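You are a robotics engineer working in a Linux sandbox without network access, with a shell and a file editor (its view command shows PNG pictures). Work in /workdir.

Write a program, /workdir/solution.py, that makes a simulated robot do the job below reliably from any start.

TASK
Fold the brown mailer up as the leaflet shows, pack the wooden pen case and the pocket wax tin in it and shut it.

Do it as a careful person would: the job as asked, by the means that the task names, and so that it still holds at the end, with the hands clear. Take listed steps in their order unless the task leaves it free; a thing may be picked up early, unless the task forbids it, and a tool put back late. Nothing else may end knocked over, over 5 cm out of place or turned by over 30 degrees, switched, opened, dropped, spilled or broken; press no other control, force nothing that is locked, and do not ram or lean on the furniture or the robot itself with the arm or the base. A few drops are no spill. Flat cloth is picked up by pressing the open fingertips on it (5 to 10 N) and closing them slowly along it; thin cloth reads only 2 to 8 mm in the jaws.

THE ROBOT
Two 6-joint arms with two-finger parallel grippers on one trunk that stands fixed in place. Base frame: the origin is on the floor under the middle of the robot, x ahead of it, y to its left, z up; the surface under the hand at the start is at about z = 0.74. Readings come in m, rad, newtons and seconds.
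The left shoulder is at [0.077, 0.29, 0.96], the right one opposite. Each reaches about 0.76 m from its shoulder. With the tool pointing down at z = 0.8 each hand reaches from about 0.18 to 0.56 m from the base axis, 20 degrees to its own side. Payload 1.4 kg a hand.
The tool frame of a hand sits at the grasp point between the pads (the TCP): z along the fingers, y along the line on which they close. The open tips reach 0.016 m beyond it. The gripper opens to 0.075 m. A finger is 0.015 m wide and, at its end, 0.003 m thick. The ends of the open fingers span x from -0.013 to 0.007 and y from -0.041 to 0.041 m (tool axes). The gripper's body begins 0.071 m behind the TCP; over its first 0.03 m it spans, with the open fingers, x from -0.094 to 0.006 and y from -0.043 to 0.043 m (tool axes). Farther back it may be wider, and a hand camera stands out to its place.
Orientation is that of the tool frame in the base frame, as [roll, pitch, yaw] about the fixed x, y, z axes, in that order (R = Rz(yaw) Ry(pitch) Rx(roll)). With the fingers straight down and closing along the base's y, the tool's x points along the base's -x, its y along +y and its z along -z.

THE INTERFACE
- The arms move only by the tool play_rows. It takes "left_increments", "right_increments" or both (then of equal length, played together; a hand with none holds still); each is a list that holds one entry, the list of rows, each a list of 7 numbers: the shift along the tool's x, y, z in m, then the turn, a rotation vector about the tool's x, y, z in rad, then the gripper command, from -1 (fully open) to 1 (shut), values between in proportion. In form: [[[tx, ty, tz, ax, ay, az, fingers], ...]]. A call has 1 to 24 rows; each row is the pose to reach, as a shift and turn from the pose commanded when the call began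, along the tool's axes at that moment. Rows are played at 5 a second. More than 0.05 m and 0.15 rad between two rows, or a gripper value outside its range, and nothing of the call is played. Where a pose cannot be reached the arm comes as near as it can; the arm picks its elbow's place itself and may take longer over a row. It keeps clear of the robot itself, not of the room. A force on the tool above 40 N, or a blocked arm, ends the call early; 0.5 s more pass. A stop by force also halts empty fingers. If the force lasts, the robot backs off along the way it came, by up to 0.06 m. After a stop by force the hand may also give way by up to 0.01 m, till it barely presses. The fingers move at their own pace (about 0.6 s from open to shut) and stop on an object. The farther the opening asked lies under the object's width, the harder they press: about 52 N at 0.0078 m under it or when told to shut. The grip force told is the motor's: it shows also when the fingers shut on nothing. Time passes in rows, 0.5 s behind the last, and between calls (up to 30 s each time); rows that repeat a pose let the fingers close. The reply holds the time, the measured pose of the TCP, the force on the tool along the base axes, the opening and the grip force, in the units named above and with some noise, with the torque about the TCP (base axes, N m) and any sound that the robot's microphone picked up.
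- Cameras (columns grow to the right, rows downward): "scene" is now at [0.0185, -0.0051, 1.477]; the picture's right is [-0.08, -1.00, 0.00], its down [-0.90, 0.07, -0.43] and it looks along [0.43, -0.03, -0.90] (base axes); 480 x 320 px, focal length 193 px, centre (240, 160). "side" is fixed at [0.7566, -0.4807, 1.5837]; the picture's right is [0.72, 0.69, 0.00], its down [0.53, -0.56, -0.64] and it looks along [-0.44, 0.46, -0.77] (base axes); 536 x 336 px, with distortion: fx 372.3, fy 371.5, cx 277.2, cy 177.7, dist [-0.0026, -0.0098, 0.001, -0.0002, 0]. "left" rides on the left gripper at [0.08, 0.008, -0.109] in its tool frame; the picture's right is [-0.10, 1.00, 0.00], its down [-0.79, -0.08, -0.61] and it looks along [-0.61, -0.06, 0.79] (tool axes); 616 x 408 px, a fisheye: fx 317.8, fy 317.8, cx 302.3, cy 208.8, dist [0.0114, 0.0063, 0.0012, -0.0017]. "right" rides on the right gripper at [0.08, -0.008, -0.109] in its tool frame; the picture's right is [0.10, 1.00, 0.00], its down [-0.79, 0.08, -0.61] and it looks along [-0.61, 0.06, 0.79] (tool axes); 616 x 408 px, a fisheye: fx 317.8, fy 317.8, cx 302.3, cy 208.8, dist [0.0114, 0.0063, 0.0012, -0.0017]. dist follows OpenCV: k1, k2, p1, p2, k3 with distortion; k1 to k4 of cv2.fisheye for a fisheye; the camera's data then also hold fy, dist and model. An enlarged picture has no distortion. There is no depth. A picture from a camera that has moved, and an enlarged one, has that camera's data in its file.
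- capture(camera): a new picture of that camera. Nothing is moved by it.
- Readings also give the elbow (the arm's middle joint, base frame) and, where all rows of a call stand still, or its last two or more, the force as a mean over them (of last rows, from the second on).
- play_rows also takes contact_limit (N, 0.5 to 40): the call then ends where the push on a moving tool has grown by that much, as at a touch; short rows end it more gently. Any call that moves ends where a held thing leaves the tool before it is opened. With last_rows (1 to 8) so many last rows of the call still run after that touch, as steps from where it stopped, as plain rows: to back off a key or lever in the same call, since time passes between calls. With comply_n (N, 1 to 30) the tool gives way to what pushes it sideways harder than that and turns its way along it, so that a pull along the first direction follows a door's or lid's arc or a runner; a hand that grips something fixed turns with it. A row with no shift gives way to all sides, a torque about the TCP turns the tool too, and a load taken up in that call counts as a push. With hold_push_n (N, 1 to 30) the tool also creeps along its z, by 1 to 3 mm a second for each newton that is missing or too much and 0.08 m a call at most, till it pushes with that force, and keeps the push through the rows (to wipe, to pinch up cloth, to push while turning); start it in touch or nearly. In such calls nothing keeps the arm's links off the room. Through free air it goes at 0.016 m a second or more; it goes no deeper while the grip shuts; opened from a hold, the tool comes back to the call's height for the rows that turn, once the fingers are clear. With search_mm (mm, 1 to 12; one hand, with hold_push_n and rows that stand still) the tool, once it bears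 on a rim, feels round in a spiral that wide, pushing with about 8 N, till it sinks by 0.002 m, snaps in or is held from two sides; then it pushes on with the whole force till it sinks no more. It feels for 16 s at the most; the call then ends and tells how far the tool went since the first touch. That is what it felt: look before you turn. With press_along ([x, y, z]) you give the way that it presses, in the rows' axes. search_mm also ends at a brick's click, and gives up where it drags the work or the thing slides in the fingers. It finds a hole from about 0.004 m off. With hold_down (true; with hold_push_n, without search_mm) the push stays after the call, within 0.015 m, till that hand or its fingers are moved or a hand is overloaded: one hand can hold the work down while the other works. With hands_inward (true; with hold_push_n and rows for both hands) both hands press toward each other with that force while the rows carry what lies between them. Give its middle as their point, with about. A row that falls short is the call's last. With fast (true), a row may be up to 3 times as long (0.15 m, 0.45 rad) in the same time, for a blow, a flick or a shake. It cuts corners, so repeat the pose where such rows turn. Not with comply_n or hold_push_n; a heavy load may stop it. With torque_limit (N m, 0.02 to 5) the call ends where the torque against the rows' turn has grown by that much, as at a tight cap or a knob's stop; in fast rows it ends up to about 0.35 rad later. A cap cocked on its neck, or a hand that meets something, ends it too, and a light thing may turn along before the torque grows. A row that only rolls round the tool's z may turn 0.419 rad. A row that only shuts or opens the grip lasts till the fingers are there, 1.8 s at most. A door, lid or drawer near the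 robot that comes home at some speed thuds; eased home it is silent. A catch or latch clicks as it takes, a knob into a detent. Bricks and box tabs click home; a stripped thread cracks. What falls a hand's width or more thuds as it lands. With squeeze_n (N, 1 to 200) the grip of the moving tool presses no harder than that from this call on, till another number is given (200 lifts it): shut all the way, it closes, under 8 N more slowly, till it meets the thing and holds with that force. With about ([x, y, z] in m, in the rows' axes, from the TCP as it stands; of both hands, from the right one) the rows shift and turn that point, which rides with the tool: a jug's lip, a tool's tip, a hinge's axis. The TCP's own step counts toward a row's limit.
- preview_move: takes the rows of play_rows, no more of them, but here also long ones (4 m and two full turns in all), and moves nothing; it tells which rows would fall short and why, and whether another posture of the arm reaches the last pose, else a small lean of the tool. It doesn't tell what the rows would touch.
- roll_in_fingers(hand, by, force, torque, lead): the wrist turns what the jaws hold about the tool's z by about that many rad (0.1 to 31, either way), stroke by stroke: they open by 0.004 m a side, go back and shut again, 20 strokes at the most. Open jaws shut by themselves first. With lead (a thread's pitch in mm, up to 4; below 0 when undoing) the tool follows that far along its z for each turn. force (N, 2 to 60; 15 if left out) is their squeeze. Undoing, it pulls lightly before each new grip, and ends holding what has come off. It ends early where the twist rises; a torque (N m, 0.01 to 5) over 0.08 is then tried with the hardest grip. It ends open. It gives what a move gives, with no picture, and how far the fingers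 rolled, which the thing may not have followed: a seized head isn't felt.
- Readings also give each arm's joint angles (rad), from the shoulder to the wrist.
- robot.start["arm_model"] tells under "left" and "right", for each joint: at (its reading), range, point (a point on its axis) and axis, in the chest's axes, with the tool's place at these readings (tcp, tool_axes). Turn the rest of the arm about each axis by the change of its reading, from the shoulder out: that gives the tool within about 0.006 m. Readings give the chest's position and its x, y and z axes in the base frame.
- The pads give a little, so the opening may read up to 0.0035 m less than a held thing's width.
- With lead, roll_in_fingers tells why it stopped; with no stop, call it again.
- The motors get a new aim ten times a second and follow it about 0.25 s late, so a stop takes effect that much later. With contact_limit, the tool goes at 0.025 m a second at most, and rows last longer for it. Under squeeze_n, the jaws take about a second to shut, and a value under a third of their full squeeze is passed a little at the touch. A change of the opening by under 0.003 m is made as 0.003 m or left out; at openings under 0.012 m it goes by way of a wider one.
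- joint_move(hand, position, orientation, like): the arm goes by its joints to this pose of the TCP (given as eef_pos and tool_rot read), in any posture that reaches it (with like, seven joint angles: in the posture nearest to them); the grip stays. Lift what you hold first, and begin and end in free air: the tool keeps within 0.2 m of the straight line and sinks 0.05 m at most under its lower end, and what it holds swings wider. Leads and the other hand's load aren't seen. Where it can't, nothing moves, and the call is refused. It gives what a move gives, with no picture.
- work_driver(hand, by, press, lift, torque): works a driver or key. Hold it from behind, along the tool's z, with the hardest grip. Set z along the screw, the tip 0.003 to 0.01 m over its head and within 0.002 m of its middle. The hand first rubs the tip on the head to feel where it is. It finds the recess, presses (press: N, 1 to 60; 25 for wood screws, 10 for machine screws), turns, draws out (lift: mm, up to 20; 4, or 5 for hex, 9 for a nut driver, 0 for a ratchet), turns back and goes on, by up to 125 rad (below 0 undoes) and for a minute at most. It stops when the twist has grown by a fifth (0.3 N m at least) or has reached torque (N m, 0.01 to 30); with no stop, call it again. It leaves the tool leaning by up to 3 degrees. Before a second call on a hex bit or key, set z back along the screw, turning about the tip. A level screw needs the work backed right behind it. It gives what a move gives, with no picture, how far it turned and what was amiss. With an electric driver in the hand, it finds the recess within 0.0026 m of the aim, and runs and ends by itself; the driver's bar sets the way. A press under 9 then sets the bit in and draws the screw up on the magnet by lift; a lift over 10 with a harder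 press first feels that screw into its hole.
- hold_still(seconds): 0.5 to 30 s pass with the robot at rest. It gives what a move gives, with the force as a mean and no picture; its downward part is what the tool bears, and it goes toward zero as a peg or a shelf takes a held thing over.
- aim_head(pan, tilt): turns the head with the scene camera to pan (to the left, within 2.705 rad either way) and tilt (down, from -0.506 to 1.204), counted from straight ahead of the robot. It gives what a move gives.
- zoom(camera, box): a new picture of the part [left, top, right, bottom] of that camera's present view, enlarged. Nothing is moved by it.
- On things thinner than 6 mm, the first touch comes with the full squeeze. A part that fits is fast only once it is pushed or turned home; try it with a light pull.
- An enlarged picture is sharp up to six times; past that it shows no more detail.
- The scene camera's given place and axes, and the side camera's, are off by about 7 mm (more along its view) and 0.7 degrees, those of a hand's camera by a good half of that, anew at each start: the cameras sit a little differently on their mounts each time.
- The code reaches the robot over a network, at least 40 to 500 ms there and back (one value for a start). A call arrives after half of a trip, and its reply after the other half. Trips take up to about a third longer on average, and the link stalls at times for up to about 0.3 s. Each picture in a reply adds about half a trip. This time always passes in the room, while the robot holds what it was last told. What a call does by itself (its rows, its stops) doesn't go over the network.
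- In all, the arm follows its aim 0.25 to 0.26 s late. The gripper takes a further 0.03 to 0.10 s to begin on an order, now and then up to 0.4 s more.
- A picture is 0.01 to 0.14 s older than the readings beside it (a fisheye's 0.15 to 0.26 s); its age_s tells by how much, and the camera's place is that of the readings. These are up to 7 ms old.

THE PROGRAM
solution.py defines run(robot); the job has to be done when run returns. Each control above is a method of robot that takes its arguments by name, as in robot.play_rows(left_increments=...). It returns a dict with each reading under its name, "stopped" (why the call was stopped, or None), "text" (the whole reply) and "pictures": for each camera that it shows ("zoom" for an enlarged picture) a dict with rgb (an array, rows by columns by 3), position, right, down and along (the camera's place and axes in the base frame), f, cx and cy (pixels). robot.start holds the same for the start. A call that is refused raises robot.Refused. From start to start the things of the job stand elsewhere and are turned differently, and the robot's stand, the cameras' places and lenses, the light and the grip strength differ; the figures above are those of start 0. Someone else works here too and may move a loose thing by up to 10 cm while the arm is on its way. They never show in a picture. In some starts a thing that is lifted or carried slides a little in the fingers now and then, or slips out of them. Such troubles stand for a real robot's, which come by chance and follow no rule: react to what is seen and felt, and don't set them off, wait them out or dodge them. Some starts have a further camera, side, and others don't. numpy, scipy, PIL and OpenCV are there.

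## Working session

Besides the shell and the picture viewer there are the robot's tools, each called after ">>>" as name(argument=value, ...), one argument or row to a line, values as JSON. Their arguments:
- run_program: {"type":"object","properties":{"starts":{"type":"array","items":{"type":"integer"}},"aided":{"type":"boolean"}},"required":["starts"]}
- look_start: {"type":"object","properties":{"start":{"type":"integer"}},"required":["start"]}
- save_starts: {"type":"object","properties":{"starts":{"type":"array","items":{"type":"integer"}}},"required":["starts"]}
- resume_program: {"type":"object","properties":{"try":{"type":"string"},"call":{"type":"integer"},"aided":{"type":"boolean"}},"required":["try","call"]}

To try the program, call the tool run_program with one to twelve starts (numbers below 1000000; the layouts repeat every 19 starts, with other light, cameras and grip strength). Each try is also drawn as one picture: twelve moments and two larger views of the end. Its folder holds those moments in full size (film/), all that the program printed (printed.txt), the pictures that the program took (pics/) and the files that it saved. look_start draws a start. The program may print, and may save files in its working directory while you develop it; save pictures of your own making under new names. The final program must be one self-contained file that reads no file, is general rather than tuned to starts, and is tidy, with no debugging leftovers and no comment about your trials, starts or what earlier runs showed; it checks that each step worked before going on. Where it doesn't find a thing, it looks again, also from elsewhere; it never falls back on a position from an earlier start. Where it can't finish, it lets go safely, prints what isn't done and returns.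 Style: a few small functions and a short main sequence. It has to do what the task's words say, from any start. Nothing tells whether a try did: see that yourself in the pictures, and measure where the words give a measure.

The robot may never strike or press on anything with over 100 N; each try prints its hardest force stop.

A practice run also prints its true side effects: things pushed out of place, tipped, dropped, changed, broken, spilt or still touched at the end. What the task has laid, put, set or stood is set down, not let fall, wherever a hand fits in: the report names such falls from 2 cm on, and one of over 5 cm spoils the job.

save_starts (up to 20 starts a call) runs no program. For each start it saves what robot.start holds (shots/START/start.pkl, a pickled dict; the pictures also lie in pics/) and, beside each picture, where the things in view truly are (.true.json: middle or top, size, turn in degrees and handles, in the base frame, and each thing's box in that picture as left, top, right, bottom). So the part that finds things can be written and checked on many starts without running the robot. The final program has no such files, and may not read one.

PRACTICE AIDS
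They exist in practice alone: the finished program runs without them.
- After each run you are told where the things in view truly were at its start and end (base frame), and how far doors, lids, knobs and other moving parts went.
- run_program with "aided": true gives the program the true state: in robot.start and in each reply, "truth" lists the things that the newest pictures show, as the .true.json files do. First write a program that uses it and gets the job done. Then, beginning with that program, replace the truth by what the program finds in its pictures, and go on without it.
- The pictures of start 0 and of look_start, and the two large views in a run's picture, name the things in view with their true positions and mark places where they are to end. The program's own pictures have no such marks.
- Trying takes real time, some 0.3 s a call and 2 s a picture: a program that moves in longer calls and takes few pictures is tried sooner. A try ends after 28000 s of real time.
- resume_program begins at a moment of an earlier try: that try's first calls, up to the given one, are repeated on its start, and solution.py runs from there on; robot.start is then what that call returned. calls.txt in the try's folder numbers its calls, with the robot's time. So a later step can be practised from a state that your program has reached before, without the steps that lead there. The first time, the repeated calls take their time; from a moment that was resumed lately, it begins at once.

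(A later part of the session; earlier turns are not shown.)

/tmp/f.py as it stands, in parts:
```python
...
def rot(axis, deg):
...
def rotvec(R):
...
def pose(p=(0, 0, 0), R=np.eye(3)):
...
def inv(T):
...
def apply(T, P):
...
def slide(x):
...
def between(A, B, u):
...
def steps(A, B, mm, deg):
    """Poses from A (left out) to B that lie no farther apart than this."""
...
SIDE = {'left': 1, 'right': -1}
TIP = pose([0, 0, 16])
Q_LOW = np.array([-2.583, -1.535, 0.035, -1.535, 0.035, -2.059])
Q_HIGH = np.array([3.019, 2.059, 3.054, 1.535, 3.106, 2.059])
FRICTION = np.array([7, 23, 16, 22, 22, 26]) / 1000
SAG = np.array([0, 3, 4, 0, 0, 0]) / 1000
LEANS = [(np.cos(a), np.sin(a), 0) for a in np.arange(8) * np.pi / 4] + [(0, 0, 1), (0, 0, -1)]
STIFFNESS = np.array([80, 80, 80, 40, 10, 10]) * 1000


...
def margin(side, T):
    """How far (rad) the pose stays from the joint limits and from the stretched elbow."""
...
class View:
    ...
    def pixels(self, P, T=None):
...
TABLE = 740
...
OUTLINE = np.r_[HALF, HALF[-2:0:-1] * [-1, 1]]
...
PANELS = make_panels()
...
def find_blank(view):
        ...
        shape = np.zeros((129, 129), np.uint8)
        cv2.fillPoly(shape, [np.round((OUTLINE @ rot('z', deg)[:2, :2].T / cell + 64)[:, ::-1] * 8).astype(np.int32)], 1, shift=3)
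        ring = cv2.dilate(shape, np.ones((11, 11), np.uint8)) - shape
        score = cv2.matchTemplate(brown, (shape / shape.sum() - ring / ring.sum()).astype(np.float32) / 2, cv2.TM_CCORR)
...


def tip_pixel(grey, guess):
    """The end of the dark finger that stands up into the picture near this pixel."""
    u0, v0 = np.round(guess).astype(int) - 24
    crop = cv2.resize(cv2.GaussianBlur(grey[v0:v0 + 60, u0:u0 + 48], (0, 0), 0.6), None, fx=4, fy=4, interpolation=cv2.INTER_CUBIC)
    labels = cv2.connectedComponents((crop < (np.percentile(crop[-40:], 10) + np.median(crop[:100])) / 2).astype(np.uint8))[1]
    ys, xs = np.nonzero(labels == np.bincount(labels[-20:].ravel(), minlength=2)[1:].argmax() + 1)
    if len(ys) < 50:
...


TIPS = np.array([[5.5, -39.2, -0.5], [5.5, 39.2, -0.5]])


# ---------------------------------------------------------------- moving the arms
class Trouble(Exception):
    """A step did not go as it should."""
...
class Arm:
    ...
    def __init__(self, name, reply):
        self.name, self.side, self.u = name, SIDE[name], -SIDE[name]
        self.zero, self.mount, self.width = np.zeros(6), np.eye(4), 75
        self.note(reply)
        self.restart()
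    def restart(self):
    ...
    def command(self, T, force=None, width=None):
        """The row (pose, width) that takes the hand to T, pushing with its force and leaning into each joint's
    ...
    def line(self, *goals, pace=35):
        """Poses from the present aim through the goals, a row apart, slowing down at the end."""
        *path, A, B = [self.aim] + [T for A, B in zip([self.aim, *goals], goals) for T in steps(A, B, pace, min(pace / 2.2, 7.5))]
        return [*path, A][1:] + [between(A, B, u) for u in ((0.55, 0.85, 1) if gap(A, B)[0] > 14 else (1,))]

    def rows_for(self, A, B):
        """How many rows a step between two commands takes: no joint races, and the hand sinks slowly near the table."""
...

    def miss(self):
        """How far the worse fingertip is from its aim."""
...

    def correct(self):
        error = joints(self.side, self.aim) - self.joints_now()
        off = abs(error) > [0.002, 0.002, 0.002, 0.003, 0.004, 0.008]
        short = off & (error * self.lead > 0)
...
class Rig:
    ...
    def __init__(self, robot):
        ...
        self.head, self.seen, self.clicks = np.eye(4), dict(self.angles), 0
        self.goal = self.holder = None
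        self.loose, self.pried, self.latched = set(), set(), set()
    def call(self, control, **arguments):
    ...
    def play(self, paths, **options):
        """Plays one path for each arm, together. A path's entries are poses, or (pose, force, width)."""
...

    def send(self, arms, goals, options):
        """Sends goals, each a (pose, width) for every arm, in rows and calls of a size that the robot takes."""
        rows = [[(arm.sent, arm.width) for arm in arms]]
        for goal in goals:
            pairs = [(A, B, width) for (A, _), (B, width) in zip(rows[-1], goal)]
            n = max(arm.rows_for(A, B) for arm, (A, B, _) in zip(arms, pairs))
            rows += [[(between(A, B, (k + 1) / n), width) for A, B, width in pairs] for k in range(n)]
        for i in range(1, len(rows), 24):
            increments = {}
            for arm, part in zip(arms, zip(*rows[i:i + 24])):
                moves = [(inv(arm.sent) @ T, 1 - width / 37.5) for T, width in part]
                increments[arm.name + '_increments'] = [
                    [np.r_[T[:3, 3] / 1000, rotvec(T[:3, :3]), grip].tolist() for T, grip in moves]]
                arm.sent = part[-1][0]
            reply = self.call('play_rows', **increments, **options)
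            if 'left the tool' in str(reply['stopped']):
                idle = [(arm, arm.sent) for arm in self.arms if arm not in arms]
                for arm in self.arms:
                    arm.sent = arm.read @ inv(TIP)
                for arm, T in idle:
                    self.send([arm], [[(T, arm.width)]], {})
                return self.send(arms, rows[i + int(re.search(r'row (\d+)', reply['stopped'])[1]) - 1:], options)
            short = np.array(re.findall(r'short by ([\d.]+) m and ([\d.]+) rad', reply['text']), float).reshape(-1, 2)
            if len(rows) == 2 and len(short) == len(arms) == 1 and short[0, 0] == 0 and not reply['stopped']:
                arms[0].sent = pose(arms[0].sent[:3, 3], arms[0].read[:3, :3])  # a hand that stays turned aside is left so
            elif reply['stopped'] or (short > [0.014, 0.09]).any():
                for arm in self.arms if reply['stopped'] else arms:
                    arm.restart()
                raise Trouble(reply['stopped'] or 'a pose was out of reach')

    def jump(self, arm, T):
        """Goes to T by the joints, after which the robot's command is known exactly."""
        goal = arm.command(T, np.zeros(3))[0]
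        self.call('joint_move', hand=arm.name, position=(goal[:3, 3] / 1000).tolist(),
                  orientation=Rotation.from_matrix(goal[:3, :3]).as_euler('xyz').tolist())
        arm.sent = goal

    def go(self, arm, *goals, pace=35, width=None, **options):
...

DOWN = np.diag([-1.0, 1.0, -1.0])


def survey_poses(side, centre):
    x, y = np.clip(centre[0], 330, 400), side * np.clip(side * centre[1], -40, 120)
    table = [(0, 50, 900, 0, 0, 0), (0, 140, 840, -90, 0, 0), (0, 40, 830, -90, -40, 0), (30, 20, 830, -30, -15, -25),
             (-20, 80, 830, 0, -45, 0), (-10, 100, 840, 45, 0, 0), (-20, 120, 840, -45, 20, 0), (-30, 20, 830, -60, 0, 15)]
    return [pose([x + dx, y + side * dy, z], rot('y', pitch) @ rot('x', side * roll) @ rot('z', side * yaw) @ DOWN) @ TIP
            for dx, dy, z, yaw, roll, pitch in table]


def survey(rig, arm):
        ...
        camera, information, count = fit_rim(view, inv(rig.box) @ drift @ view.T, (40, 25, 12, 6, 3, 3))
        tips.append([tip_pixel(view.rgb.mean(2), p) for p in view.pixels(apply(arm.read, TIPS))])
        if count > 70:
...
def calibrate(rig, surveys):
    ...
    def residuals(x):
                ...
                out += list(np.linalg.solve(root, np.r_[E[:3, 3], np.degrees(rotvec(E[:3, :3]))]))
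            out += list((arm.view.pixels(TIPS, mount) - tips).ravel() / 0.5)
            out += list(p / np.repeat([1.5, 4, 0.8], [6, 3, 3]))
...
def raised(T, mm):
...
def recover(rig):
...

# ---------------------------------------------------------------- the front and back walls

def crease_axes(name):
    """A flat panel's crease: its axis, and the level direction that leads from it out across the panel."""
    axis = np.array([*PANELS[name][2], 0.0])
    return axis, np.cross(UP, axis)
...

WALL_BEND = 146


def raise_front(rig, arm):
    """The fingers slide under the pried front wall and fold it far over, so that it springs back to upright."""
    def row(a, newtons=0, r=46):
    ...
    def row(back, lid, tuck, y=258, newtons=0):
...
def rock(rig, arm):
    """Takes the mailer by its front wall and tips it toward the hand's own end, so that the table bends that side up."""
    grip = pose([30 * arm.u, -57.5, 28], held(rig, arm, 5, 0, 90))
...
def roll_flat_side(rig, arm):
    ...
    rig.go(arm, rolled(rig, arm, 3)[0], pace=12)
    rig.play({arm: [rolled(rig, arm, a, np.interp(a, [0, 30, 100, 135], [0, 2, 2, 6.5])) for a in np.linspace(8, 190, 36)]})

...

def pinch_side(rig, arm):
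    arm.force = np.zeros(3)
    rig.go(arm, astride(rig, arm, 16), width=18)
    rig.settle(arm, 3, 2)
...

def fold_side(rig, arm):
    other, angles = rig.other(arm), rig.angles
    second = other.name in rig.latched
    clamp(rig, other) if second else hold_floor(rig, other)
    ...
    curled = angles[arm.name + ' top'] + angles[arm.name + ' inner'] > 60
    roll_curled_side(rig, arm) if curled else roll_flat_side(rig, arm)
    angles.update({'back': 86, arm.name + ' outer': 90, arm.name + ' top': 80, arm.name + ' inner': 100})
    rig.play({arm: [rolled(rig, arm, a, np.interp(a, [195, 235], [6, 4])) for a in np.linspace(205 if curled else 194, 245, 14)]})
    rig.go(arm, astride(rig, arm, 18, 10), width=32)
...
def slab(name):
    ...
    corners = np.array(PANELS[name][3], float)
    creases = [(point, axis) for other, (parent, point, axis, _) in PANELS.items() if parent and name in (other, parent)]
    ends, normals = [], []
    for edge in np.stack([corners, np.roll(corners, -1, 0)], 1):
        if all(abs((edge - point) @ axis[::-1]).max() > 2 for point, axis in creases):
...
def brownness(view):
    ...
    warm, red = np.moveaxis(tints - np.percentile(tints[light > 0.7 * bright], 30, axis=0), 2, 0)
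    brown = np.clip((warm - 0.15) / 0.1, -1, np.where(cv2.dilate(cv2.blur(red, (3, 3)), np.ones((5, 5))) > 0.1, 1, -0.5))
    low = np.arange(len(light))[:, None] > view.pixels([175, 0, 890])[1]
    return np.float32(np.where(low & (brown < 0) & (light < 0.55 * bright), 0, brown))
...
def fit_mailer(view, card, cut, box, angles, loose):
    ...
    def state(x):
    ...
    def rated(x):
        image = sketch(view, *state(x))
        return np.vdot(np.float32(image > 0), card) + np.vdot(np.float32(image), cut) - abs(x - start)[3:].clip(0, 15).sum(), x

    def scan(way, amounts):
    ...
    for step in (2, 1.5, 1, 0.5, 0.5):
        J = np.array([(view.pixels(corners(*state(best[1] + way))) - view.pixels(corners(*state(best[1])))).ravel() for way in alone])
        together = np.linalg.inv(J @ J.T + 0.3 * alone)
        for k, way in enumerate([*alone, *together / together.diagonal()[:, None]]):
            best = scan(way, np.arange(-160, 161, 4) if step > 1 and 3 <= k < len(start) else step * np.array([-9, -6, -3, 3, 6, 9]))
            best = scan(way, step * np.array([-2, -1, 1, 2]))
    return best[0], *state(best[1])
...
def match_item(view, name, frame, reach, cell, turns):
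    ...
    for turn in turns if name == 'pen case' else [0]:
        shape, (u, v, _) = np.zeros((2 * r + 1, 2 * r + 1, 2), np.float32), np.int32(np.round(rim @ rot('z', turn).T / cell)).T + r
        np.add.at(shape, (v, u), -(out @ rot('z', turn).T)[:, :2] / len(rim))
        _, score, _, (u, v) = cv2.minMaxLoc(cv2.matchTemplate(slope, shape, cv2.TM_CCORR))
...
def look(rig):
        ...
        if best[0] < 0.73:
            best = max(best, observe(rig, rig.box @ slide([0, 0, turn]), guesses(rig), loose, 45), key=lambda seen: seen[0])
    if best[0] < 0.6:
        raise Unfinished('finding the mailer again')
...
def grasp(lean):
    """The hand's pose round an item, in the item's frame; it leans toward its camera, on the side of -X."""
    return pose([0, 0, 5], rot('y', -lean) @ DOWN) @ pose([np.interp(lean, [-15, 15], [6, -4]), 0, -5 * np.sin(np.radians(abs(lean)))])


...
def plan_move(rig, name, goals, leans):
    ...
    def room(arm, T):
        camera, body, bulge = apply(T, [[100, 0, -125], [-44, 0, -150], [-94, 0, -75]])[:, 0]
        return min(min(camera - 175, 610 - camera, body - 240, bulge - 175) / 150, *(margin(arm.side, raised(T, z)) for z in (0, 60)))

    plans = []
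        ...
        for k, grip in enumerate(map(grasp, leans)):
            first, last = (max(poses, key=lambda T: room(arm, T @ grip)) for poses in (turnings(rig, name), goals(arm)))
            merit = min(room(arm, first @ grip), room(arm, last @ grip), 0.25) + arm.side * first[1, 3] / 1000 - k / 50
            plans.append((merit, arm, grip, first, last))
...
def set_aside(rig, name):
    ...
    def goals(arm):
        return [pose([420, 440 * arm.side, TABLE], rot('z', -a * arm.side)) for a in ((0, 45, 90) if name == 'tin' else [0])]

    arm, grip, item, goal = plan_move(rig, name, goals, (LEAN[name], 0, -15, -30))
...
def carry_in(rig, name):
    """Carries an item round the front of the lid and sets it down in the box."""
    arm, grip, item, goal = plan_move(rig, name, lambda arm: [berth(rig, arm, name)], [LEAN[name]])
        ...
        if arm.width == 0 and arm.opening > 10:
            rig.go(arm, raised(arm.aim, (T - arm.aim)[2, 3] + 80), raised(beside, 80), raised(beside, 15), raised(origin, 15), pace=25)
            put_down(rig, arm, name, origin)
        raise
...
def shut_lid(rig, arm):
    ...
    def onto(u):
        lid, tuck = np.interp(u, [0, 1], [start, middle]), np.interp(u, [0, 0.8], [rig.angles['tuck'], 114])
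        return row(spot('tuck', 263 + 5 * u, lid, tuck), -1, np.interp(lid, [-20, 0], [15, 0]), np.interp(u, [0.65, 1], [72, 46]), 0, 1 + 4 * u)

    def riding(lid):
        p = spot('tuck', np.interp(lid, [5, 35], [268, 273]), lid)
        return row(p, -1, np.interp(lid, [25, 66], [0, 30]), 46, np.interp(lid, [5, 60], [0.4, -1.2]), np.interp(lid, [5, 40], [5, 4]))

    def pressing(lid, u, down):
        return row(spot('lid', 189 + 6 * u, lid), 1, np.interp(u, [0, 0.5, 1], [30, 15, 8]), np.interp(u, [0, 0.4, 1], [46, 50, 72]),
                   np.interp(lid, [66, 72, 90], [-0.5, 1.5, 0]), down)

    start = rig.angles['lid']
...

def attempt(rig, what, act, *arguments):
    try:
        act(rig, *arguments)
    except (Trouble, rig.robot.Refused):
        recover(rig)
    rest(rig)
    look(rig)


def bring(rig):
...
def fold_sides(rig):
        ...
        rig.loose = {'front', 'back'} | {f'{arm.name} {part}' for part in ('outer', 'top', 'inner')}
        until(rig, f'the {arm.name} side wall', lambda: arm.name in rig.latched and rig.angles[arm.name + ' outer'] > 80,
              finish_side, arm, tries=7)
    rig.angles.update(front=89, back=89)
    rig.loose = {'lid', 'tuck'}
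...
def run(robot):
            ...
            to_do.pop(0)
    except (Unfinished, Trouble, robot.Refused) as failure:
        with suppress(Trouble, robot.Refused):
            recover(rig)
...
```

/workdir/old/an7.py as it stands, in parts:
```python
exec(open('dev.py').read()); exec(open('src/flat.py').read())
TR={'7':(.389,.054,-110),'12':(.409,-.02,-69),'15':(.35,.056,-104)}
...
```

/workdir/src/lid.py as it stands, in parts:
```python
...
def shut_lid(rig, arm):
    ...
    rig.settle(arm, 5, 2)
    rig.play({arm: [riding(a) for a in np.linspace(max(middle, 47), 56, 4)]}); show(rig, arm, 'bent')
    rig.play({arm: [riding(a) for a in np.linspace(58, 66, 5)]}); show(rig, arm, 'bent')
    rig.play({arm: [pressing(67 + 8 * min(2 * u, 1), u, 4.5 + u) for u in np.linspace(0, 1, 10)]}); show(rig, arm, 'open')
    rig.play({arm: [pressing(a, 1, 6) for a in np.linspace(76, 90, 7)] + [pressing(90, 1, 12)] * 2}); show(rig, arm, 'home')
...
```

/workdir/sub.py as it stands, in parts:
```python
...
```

```bash
cd /workdir && python3 - <<'E'
from sub import sub
sub('flat',"""        cv2.fillPoly(shape, [np.round((OUTLINE @ rot('z', deg)[:2, :2].T / cell + 64)[:, ::-1] * 8).astype(np.int32)], 1, shift=3)
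""","""        outline = OUTLINE @ rot('z', deg)[:2, :2].T / cell + 64
        cv2.fillPoly(shape, [np.round(outline[:, ::-1] * 8).astype(np.int32)], 1, shift=3)
""")
sub('flat',"""    crop = cv2.resize(cv2.GaussianBlur(grey[v0:v0 + 60, u0:u0 + 48], (0, 0), 0.6), None, fx=4, fy=4, interpolation=cv2.INTER_CUBIC)
    labels = cv2.connectedComponents((crop < (np.percentile(crop[-40:], 10) + np.median(crop[:100])) / 2).astype(np.uint8))[1]
""","""    crop = cv2.GaussianBlur(grey[v0:v0 + 60, u0:u0 + 48], (0, 0), 0.6)
    crop = cv2.resize(crop, None, fx=4, fy=4, interpolation=cv2.INTER_CUBIC)
    dark = crop < (np.percentile(crop[-40:], 10) + np.median(crop[:100])) / 2
    labels = cv2.connectedComponents(np.uint8(dark))[1]
""")
sub('flat',"""

TIPS = np.array([[5.5, -39.2, -0.5], [5.5, 39.2, -0.5]])""","")
s=open('src/flat.py').read(); a=s.index('def tip_pixel'); tp=s[a:].strip('\n'); open('src/flat.py','w').write(s[:a].rstrip('\n')+'\n')
sub('calib',"""DOWN = np.diag([-1.0, 1.0, -1.0])
""","""OPEN_TIPS = np.array([[5.5, -39.2, -0.5], [5.5, 39.2, -0.5]])


"""+tp+"\n")
sub('calib',"apply(arm.read, TIPS)","apply(arm.read, OPEN_TIPS)")
sub('calib',"pixels(TIPS, mount)","pixels(OPEN_TIPS, mount)")
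sub('kin',"TIP = pose([0, 0, 16])\n","TIP = pose([0, 0, 16])\nDOWN = np.diag([-1.0, 1.0, -1.0])\n")
sub('kin',"""FRICTION = np.array([7, 23, 16, 22, 22, 26]) / 1000
SAG = np.array([0, 3, 4, 0, 0, 0]) / 1000
LEANS = [(np.cos(a), np.sin(a), 0) for a in np.arange(8) * np.pi / 4] + [(0, 0, 1), (0, 0, -1)]
STIFFNESS = np.array([80, 80, 80, 40, 10, 10]) * 1000
""","""FRICTION = np.array([7, 23, 16, 22, 22, 26]) / 1000  # how far each joint trails its command
SAG = np.array([0, 3, 4, 0, 0, 0]) / 1000
STIFFNESS = np.array([80, 80, 80, 40, 10, 10]) * 1000  # N mm per rad
LEANS = [(np.cos(a), np.sin(a), 0) for a in np.arange(8) * np.pi / 4] + [(0, 0, 1), (0, 0, -1)]
""")
sub('calib',"""    table = [(0, 50, 900, 0, 0, 0), (0, 140, 840, -90, 0, 0), (0, 40, 830, -90, -40, 0), (30, 20, 830, -30, -15, -25),
             (-20, 80, 830, 0, -45, 0), (-10, 100, 840, 45, 0, 0), (-20, 120, 840, -45, 20, 0), (-30, 20, 830, -60, 0, 15)]
    return [pose([x + dx, y + side * dy, z], rot('y', pitch) @ rot('x', side * roll) @ rot('z', side * yaw) @ DOWN) @ TIP
            for dx, dy, z, yaw, roll, pitch in table]
""","""    for dx, dy, z, yaw, roll, pitch in [
            (0, 50, 900, 0, 0, 0), (0, 140, 840, -90, 0, 0), (0, 40, 830, -90, -40, 0), (30, 20, 830, -30, -15, -25),
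            (-20, 80, 830, 0, -45, 0), (-10, 100, 840, 45, 0, 0), (-20, 120, 840, -45, 20, 0),
            (-30, 20, 830, -60, 0, 15)]:
        R = rot('y', pitch) @ rot('x', side * roll) @ rot('z', side * yaw) @ DOWN
        yield pose([x + dx, y + side * dy, z], R) @ TIP
""")
sub('rig',"""        *path, A, B = [self.aim] + [T for A, B in zip([self.aim, *goals], goals) for T in steps(A, B, pace, min(pace / 2.2, 7.5))]
""","""        legs = [steps(A, B, pace, min(pace / 2.2, 7.5)) for A, B in zip([self.aim, *goals], goals)]
        *path, A, B = sum(legs, [self.aim])
""")
s=open('src/rig.py').read(); a=s.index('    def send(self'); b=s.index('    def jump(')
s=s[:a]+'''    def send(self, arms, goals, options):
        """Sends goals, each a (pose, width) for every arm, in rows and calls of a size that the robot takes."""
        rows = [[(arm.sent, arm.width) for arm in arms]]
        for goal in goals:
            pairs = [(A, B, width) for (A, _), (B, width) in zip(rows[-1], goal)]
            n = max(arm.rows_for(A, B) for arm, (A, B, _) in zip(arms, pairs))
            rows += [[(between(A, B, (k + 1) / n), width) for A, B, width in pairs] for k in range(n)]
        for i in range(1, len(rows), 24):
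            increments = {arm.name + '_increments': [arm.increments(part)]
                          for arm, part in zip(arms, zip(*rows[i:i + 24]))}
            reply = self.call('play_rows', **increments, **options)
            if 'left the tool' in str(reply['stopped']):
                return self.go_on(arms, rows[i + int(re.search(r'row (\\d+)', reply['stopped'])[1]) - 1:], options)
            self.check(arms, reply, len(rows) - 1)

    def go_on(self, arms, goals, options):
        """Takes up a move again that ended because the jaws came off the card, which resets both arms' commands."""
        idle = [(arm, arm.sent) for arm in self.arms if arm not in arms]
        for arm in self.arms:
            arm.sent = arm.read @ inv(TIP)
        for arm, T in idle:
            self.send([arm], [[(T, arm.width)]], {})
        self.send(arms, goals, options)

    def check(self, arms, reply, count):
        """Raises Trouble where a move was stopped or fell well short. A hand that is merely turned aside as its jaws
        open keeps that orientation as its command."""
        short = np.array(re.findall(r'short by ([\\d.]+) m and ([\\d.]+) rad', reply['text']), float).reshape(-1, 2)
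        if count == len(short) == len(arms) == 1 and short[0, 0] == 0 and not reply['stopped']:
            arms[0].sent = pose(arms[0].sent[:3, 3], arms[0].read[:3, :3])
        elif reply['stopped'] or (short > [0.014, 0.09]).any():
            for arm in self.arms if reply['stopped'] else arms:
                arm.restart()
            raise Trouble(reply['stopped'] or 'a pose was out of reach')

'''+s[b:]
s=s.replace('''    def miss(self):''','''    def increments(self, rows):
        """These rows as the robot takes them: steps from the last command sent."""
        moves = [(inv(self.sent) @ T, 1 - width / 37.5) for T, width in rows]
        self.sent = rows[-1][0]
        return [np.r_[T[:3, 3] / 1000, rotvec(T[:3, :3]), grip].tolist() for T, grip in moves]

    def miss(self):''')
s=s.replace('''    def correct(self):
''','''    def correct(self):
        """Adds to the command of each joint that stuck short of its aim, and turns back each one that went past it."""
''')
s=s.replace("self.goal = self.holder = None","self.goal = self.holder = self.free = self.scene = self.backdrop = None")
s=s.replace("self.zero, self.mount, self.width = np.zeros(6), np.eye(4), 75","self.zero, self.mount, self.width = np.zeros(6), np.eye(4), 75\n        self.view = self.eye = None")
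open('src/rig.py','w').write(s)
sub('fold','''"""Takes the mailer by its front wall and tips it toward the hand's own end, so that the table bends that side up."""''','''"""Takes the mailer by its front wall and tips it toward the hand's own end; the table bends that side up."""''')
sub('fold',"""    rig.play({arm: [rolled(rig, arm, a, np.interp(a, [0, 30, 100, 135], [0, 2, 2, 6.5])) for a in np.linspace(8, 190, 36)]})""",
"""    sweep = np.linspace(8, 190, 36)
    rig.play({arm: [rolled(rig, arm, a, np.interp(a, [0, 30, 100, 135], [0, 2, 2, 6.5])) for a in sweep]})""")
sub('fold',"""    rig.play({arm: [rolled(rig, arm, a, np.interp(a, [195, 235], [6, 4])) for a in np.linspace(205 if curled else 194, 245, 14)]})""",
"""    sweep = np.linspace(205 if curled else 194, 245, 14)
    rig.play({arm: [rolled(rig, arm, a, np.interp(a, [195, 235], [6, 4])) for a in sweep]})""")
sub('fold',"roll_curled_side(rig, arm) if curled else roll_flat_side(rig, arm)","(roll_curled_side if curled else roll_flat_side)(rig, arm)")
sub('fold',"""WALL_BEND = 146


""","")
sub('fold',"""# ---------------------------------------------------------------- the front and back walls
""","""# ---------------------------------------------------------------- the front and back walls

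WALL_BEND = 146  # a wall bent this far springs back to about upright

""")
sub('fold',"def fold_side(rig, arm):\n","def fold_side(rig, arm):\n    \"\"\"Rolls a side over the ears, pinches it flat and seats its tabs, while the other hand holds the mailer.\"\"\"\n")
sub('fold',"def pinch_side(rig, arm):\n","def pinch_side(rig, arm):\n    \"\"\"Pinches the outer and inner wall together low down, harder if they don't come close.\"\"\"\n")
sub('track',"""    creases = [(point, axis) for other, (parent, point, axis, _) in PANELS.items() if parent and name in (other, parent)]
""","""    creases = [(point, axis) for other, (parent, point, axis, _) in PANELS.items()
               if parent and name in (other, parent)]
""")
sub('track',"""    brown = np.clip((warm - 0.15) / 0.1, -1, np.where(cv2.dilate(cv2.blur(red, (3, 3)), np.ones((5, 5))) > 0.1, 1, -0.5))
""","""    reddish = cv2.dilate(cv2.blur(red, (3, 3)), np.ones((5, 5))) > 0.1
    brown = np.clip((warm - 0.15) / 0.1, -1, np.where(reddish, 1, -0.5))
""")
sub('track',"""        image = sketch(view, *state(x))
        return np.vdot(np.float32(image > 0), card) + np.vdot(np.float32(image), cut) - abs(x - start)[3:].clip(0, 15).sum(), x
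""","""        image, change = sketch(view, *state(x)), abs(x - start)[3:].clip(0, 15).sum()
        return np.vdot(np.float32(image > 0), card) + np.vdot(np.float32(image), cut) - change, x

    def seen(x):
        return view.pixels(corners(*state(x))).ravel()
""")
sub('track',"""        J = np.array([(view.pixels(corners(*state(best[1] + way))) - view.pixels(corners(*state(best[1])))).ravel() for way in alone])
""","""        J = np.array([seen(best[1] + way) for way in alone]) - seen(best[1])
""")
sub('track',"""            best = scan(way, np.arange(-160, 161, 4) if step > 1 and 3 <= k < len(start) else step * np.array([-9, -6, -3, 3, 6, 9]))
""","""            wide = step > 1 and 3 <= k < len(start)
            best = scan(way, np.arange(-160, 161, 4) if wide else step * np.array([-9, -6, -3, 3, 6, 9]))
""")
sub('items',"""        shape, (u, v, _) = np.zeros((2 * r + 1, 2 * r + 1, 2), np.float32), np.int32(np.round(rim @ rot('z', turn).T / cell)).T + r
""","""        shape = np.zeros((2 * r + 1, 2 * r + 1, 2), np.float32)
        u, v, _ = np.int32(np.round(rim @ rot('z', turn).T / cell)).T + r
""")
sub('look',"""            best = max(best, observe(rig, rig.box @ slide([0, 0, turn]), guesses(rig), loose, 45), key=lambda seen: seen[0])
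""","""            wider = observe(rig, rig.box @ slide([0, 0, turn]), guesses(rig), loose, 45)
            best = max(best, wider, key=lambda seen: seen[0])
""")
sub('pack',"""    return pose([0, 0, 5], rot('y', -lean) @ DOWN) @ pose([np.interp(lean, [-15, 15], [6, -4]), 0, -5 * np.sin(np.radians(abs(lean)))])
""","""    corner = [np.interp(lean, [-15, 15], [6, -4]), 0, -5 * np.sin(np.radians(abs(lean)))]
    return pose([0, 0, 5], rot('y', -lean) @ DOWN) @ pose(corner)
""")
sub('pack',"""        return min(min(camera - 175, 610 - camera, body - 240, bulge - 175) / 150, *(margin(arm.side, raised(T, z)) for z in (0, 60)))
""","""        clearance = min(camera - 175, 610 - camera, body - 240, bulge - 175)
        return min(clearance / 150, margin(arm.side, T), margin(arm.side, raised(T, 60)))
""")
sub('pack',"""            first, last = (max(poses, key=lambda T: room(arm, T @ grip)) for poses in (turnings(rig, name), goals(arm)))
""","""            first, last = (max(poses, key=lambda T: room(arm, T @ grip)) for poses in (turnings(rig, name), goals(arm)))
""")
sub('pack',"""        return [pose([420, 440 * arm.side, TABLE], rot('z', -a * arm.side)) for a in ((0, 45, 90) if name == 'tin' else [0])]
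""","""        turns = (0, 45, 90) if name == 'tin' else (0,)
        return [pose([420, 440 * arm.side, TABLE], rot('z', -a * arm.side)) for a in turns]
""")
sub('pack',"""            rig.go(arm, raised(arm.aim, (T - arm.aim)[2, 3] + 80), raised(beside, 80), raised(beside, 15), raised(origin, 15), pace=25)
""","""            above = raised(arm.aim, (T - arm.aim)[2, 3] + 80)
            rig.go(arm, above, raised(beside, 80), raised(beside, 15), raised(origin, 15), pace=25)
""")
sub('pack','''"""Carries an item round the front of the lid and sets it down in the box."""''','''"""Carries an item round the front of the lid and sets it down in the box; puts it back if that goes wrong."""''')
sub('lid',"""        return row(spot('tuck', 263 + 5 * u, lid, tuck), -1, np.interp(lid, [-20, 0], [15, 0]), np.interp(u, [0.65, 1], [72, 46]), 0, 1 + 4 * u)
""","""        return row(spot('tuck', 263 + 5 * u, lid, tuck), -1, np.interp(lid, [-20, 0], [15, 0]),
                   np.interp(u, [0.65, 1], [72, 46]), 0, 1 + 4 * u)
""")
sub('lid',"""        p = spot('tuck', np.interp(lid, [5, 35], [268, 273]), lid)
        return row(p, -1, np.interp(lid, [25, 66], [0, 30]), 46, np.interp(lid, [5, 60], [0.4, -1.2]), np.interp(lid, [5, 40], [5, 4]))
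""","""        return row(spot('tuck', np.interp(lid, [5, 35], [268, 273]), lid), -1, np.interp(lid, [25, 66], [0, 30]),
                   46, np.interp(lid, [5, 60], [0.4, -1.2]), np.interp(lid, [5, 40], [5, 4]))
""")
sub('lid',"""        return row(spot('lid', 189 + 6 * u, lid), 1, np.interp(u, [0, 0.5, 1], [30, 15, 8]), np.interp(u, [0, 0.4, 1], [46, 50, 72]),
                   np.interp(lid, [66, 72, 90], [-0.5, 1.5, 0]), down)
""","""        return row(spot('lid', 189 + 6 * u, lid), 1, np.interp(u, [0, 0.5, 1], [30, 15, 8]),
                   np.interp(u, [0, 0.4, 1], [46, 50, 72]), np.interp(lid, [66, 72, 90], [-0.5, 1.5, 0]), down)
""")
sub('lid',"""    rig.play({arm: [riding(a) for a in np.linspace(max(middle, 47), 56, 4)]}); show(rig, arm, 'bent')
    rig.play({arm: [riding(a) for a in np.linspace(58, 66, 5)]}); show(rig, arm, 'bent')
""","""    rig.play({arm: [riding(a) for a in np.linspace(max(middle, 47), 56, 4)]}); show(rig, arm, 'bent')
    rig.play({arm: [riding(a) for a in np.linspace(58, 66, 5)]}); show(rig, arm, 'bent')
""")
sub('main',"""        until(rig, f'the {arm.name} side wall', lambda: arm.name in rig.latched and rig.angles[arm.name + ' outer'] > 80,
              finish_side, arm, tries=7)
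""","""        until(rig, f'the {arm.name} side wall',
              lambda: arm.name in rig.latched and rig.angles[arm.name + ' outer'] > 80, finish_side, arm, tries=7)
""")
sub('main',"""def attempt(rig, what, act, *arguments):
    stage(rig, what)
    try:
        act(rig, *arguments)
    except (Trouble, rig.robot.Refused) as trouble:
        say('TROUBLE', trouble)
        recover(rig)
""","""def attempt(rig, what, act, *arguments):
    \"\"\"Tries a step once; then the hands go to rest and the head sees what came of it.\"\"\"
    stage(rig, what)
    try:
        act(rig, *arguments)
    except (Trouble, rig.robot.Refused) as trouble:
        print(f'Broke off {what}: {str(trouble)[:70]}'); say('TROUBLE', trouble)
        recover(rig)
""")
sub('main',"    except (Unfinished, Trouble, robot.Refused) as failure:\n","    except Exception as failure:\n")
E
sed -i "/^text = '\\\\n'.join(out).replace/c\text = '\\\\n'.join(out)" final.py && python3 final.py /tmp/f.py && sed -n '/- the job/,$p' /tmp/f.py
```

```text
1749 lines; long: []

# ---------------------------------------------------------------- the job

def attempt(rig, what, act, *arguments):
    """Tries a step once; then the hands go to rest and the head sees what came of it."""
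    try:
        act(rig, *arguments)
    except (Trouble, rig.robot.Refused) as trouble:
        print(f'Broke off {what}: {str(trouble)[:70]}')
        recover(rig)
    rest(rig)
    look(rig)


def bring(rig):
    """Slides the mailer to the place where it is worked on, if it isn't there."""
    for _ in range(8):
        distance, angle = gap(rig.box, rig.box if rig.goal is None else rig.goal)
        if distance < 16 + 12 * bool(rig.latched) and angle < 6 + 3 * bool(rig.latched) or rig.angles['lid'] > 10:
            return
        attempt(rig, 'moving', carry if rig.angles['front'] > 40 else drag)
    raise Unfinished('moving the mailer into reach')


def until(rig, what, done, act, *arguments, tries=5):
    """Repeats a step, with a new look after each attempt, till it is seen to be done."""
    for _ in range(tries):
        bring(rig)
        if done():
            return
        attempt(rig, what, act, *arguments)
    if not done():
        raise Unfinished(what)


def clear_table(rig):
    for name in WIDTH:
        until(rig, f'setting the {name} aside', lambda: not in_the_way(rig, name), set_aside, name)


def lid_hand(rig):
    return rig.left if abs(heading(rig.box)) < 90 else rig.right


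def turn_blank(rig):
    """Turns the blank's lid toward one hand, so that both long walls are in reach."""
    x, side = apply(rig.box, RIM)[:, 0], lid_hand(rig).side
    rig.goal = pose([np.clip(x.max() - 240, 345, 395), -70 * side, TABLE], rot('z', 90 - 90 * side))
    rig.free = np.clip(x.min() + 10, 265, 290), min(x.max() - 60, 500)
    bring(rig)


def lift_flap(rig, arm, flap, wall):
    rig.loose.add(flap)
    until(rig, f'lifting the {flap}', lambda: flap in rig.pried or max(rig.angles[flap], rig.angles[wall]) > 25,
          pry, arm, flap)


def raise_wall(rig, arm, flap, wall, act):
    """Raises a long wall. Where that leaves it lying, its flap is pried up anew."""
    for _ in range(5):
        lift_flap(rig, arm, flap, wall)
        attempt(rig, f'the {wall} wall', act, arm)
        if rig.angles[wall] > 72:
            return
        rig.pried.discard(flap)
    raise Unfinished(f'the {wall} wall')


def raise_walls(rig):
    arm = lid_hand(rig)
    lift_flap(rig, arm, 'tuck', 'back')
    raise_wall(rig, rig.other(arm), 'front', 'front', raise_front)
    rig.loose |= {'back', 'lid'}
    raise_wall(rig, arm, 'tuck', 'back', raise_back)


def fold_sides(rig):
    """Turns the mailer's front toward the robot, folds the ears in, and then each side wall over them."""
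    rig.goal = pose([388, 0, TABLE], rot('z', -90))
    for arm in rig.arms:
        ears = {f'{arm.name} {wall} ear' for wall in ('front', 'back')}
        rig.loose = {'front', 'back'} | ears
        until(rig, f'the {arm.name} ears', lambda: min(rig.angles[ear] for ear in ears) > 76, turn_ears, arm)
    for arm in rig.arms:
        rig.loose = {'front', 'back'} | {f'{arm.name} {part}' for part in ('outer', 'top', 'inner')}
        until(rig, f'the {arm.name} side wall',
              lambda: arm.name in rig.latched and rig.angles[arm.name + ' outer'] > 80, finish_side, arm, tries=7)
    rig.angles.update(front=89, back=89)
    rig.loose = {'lid', 'tuck'}


def pack_both(rig):
    until(rig, 'packing the pen case', lambda: packed(rig, 'pen case'), pack, 'pen case', tries=6)
    until(rig, 'making room for the tin', lambda: room_made(rig), push_back, rig.right)
    until(rig, 'packing the tin', lambda: packed(rig, 'tin'), pack, 'tin', tries=6)


def close(rig):
    until(rig, 'the tuck', lambda: rig.angles['tuck'] > 45, crease_tuck, rig.left)
    for arm in rig.arms:
        rig.loose = {'lid', 'tuck', arm.name + ' wing'}
        until(rig, f'the {arm.name} wing', lambda: rig.angles[arm.name + ' wing'] > 86, crease_wing, arm)
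    rig.loose = {'lid', 'tuck'}
    until(rig, 'keeping the tin clear of the tuck', lambda: packed(rig, 'tin'), pack, 'tin')
    until(rig, 'shutting the lid', lambda: rig.angles['lid'] > 86, finish_lid, rig.right, tries=3)


STEPS = {start_up: 'finding the mailer', clear_table: 'clearing the table', turn_blank: 'turning the blank',
         raise_walls: 'the long walls', fold_sides: 'the ears and side walls', pack_both: 'packing', close: 'the lid'}


def run(robot):
    rig, to_do = Rig(robot), list(STEPS)
    try:
        while to_do:
            to_do[0](rig)
            to_do.pop(0)
    except Exception as failure:
        with suppress(Trouble, robot.Refused):
            recover(rig)
            park(rig)
        print(f'Gave up at: {failure}. Not done: {", ".join(STEPS[step] for step in to_do)}.')
```

```bash
cd /workdir && python3 final.py && wc -l solution.py && python3 -c "import ast;ast.parse(open('solution.py').read())" && grep -n "truth\|open(\|pickle\|dbg\|debug" solution.py | head; cat final.py | head -80
```

```text
1749 lines; long: []

1748 solution.py
"""Builds the final file from the sources, without the debugging calls."""
import re, sys, subprocess
names = 'geo kin cam box flat rig calib fold track items look pack lid main'.split()
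text = '\n\n\n'.join(open(f'/workdir/src/{n}.py').read().strip('\n') for n in names) + '\n'
out = []
for line in text.split('\n'):
    line = re.sub(r'; (show|say|found|started)\(.*\)$', '', line)
    if re.match(r'\s*(show|say|stage|looked|found)\(', line):
        continue
    if re.match(r'\s*for arm in rig.arms: show', line):
        continue
    out.append(line)
text = '\n'.join(out)
dest = sys.argv[1] if len(sys.argv) > 1 else '/workdir/solution.py'
open(dest, 'w').write(text)
compile(text, dest, 'exec')
print(len(out), 'lines; long:', [i + 1 for i, l in enumerate(out) if len(l) > 120])
print(subprocess.run([sys.executable, '-m', 'pyflakes', dest], capture_output=True, text=True).stdout)
```

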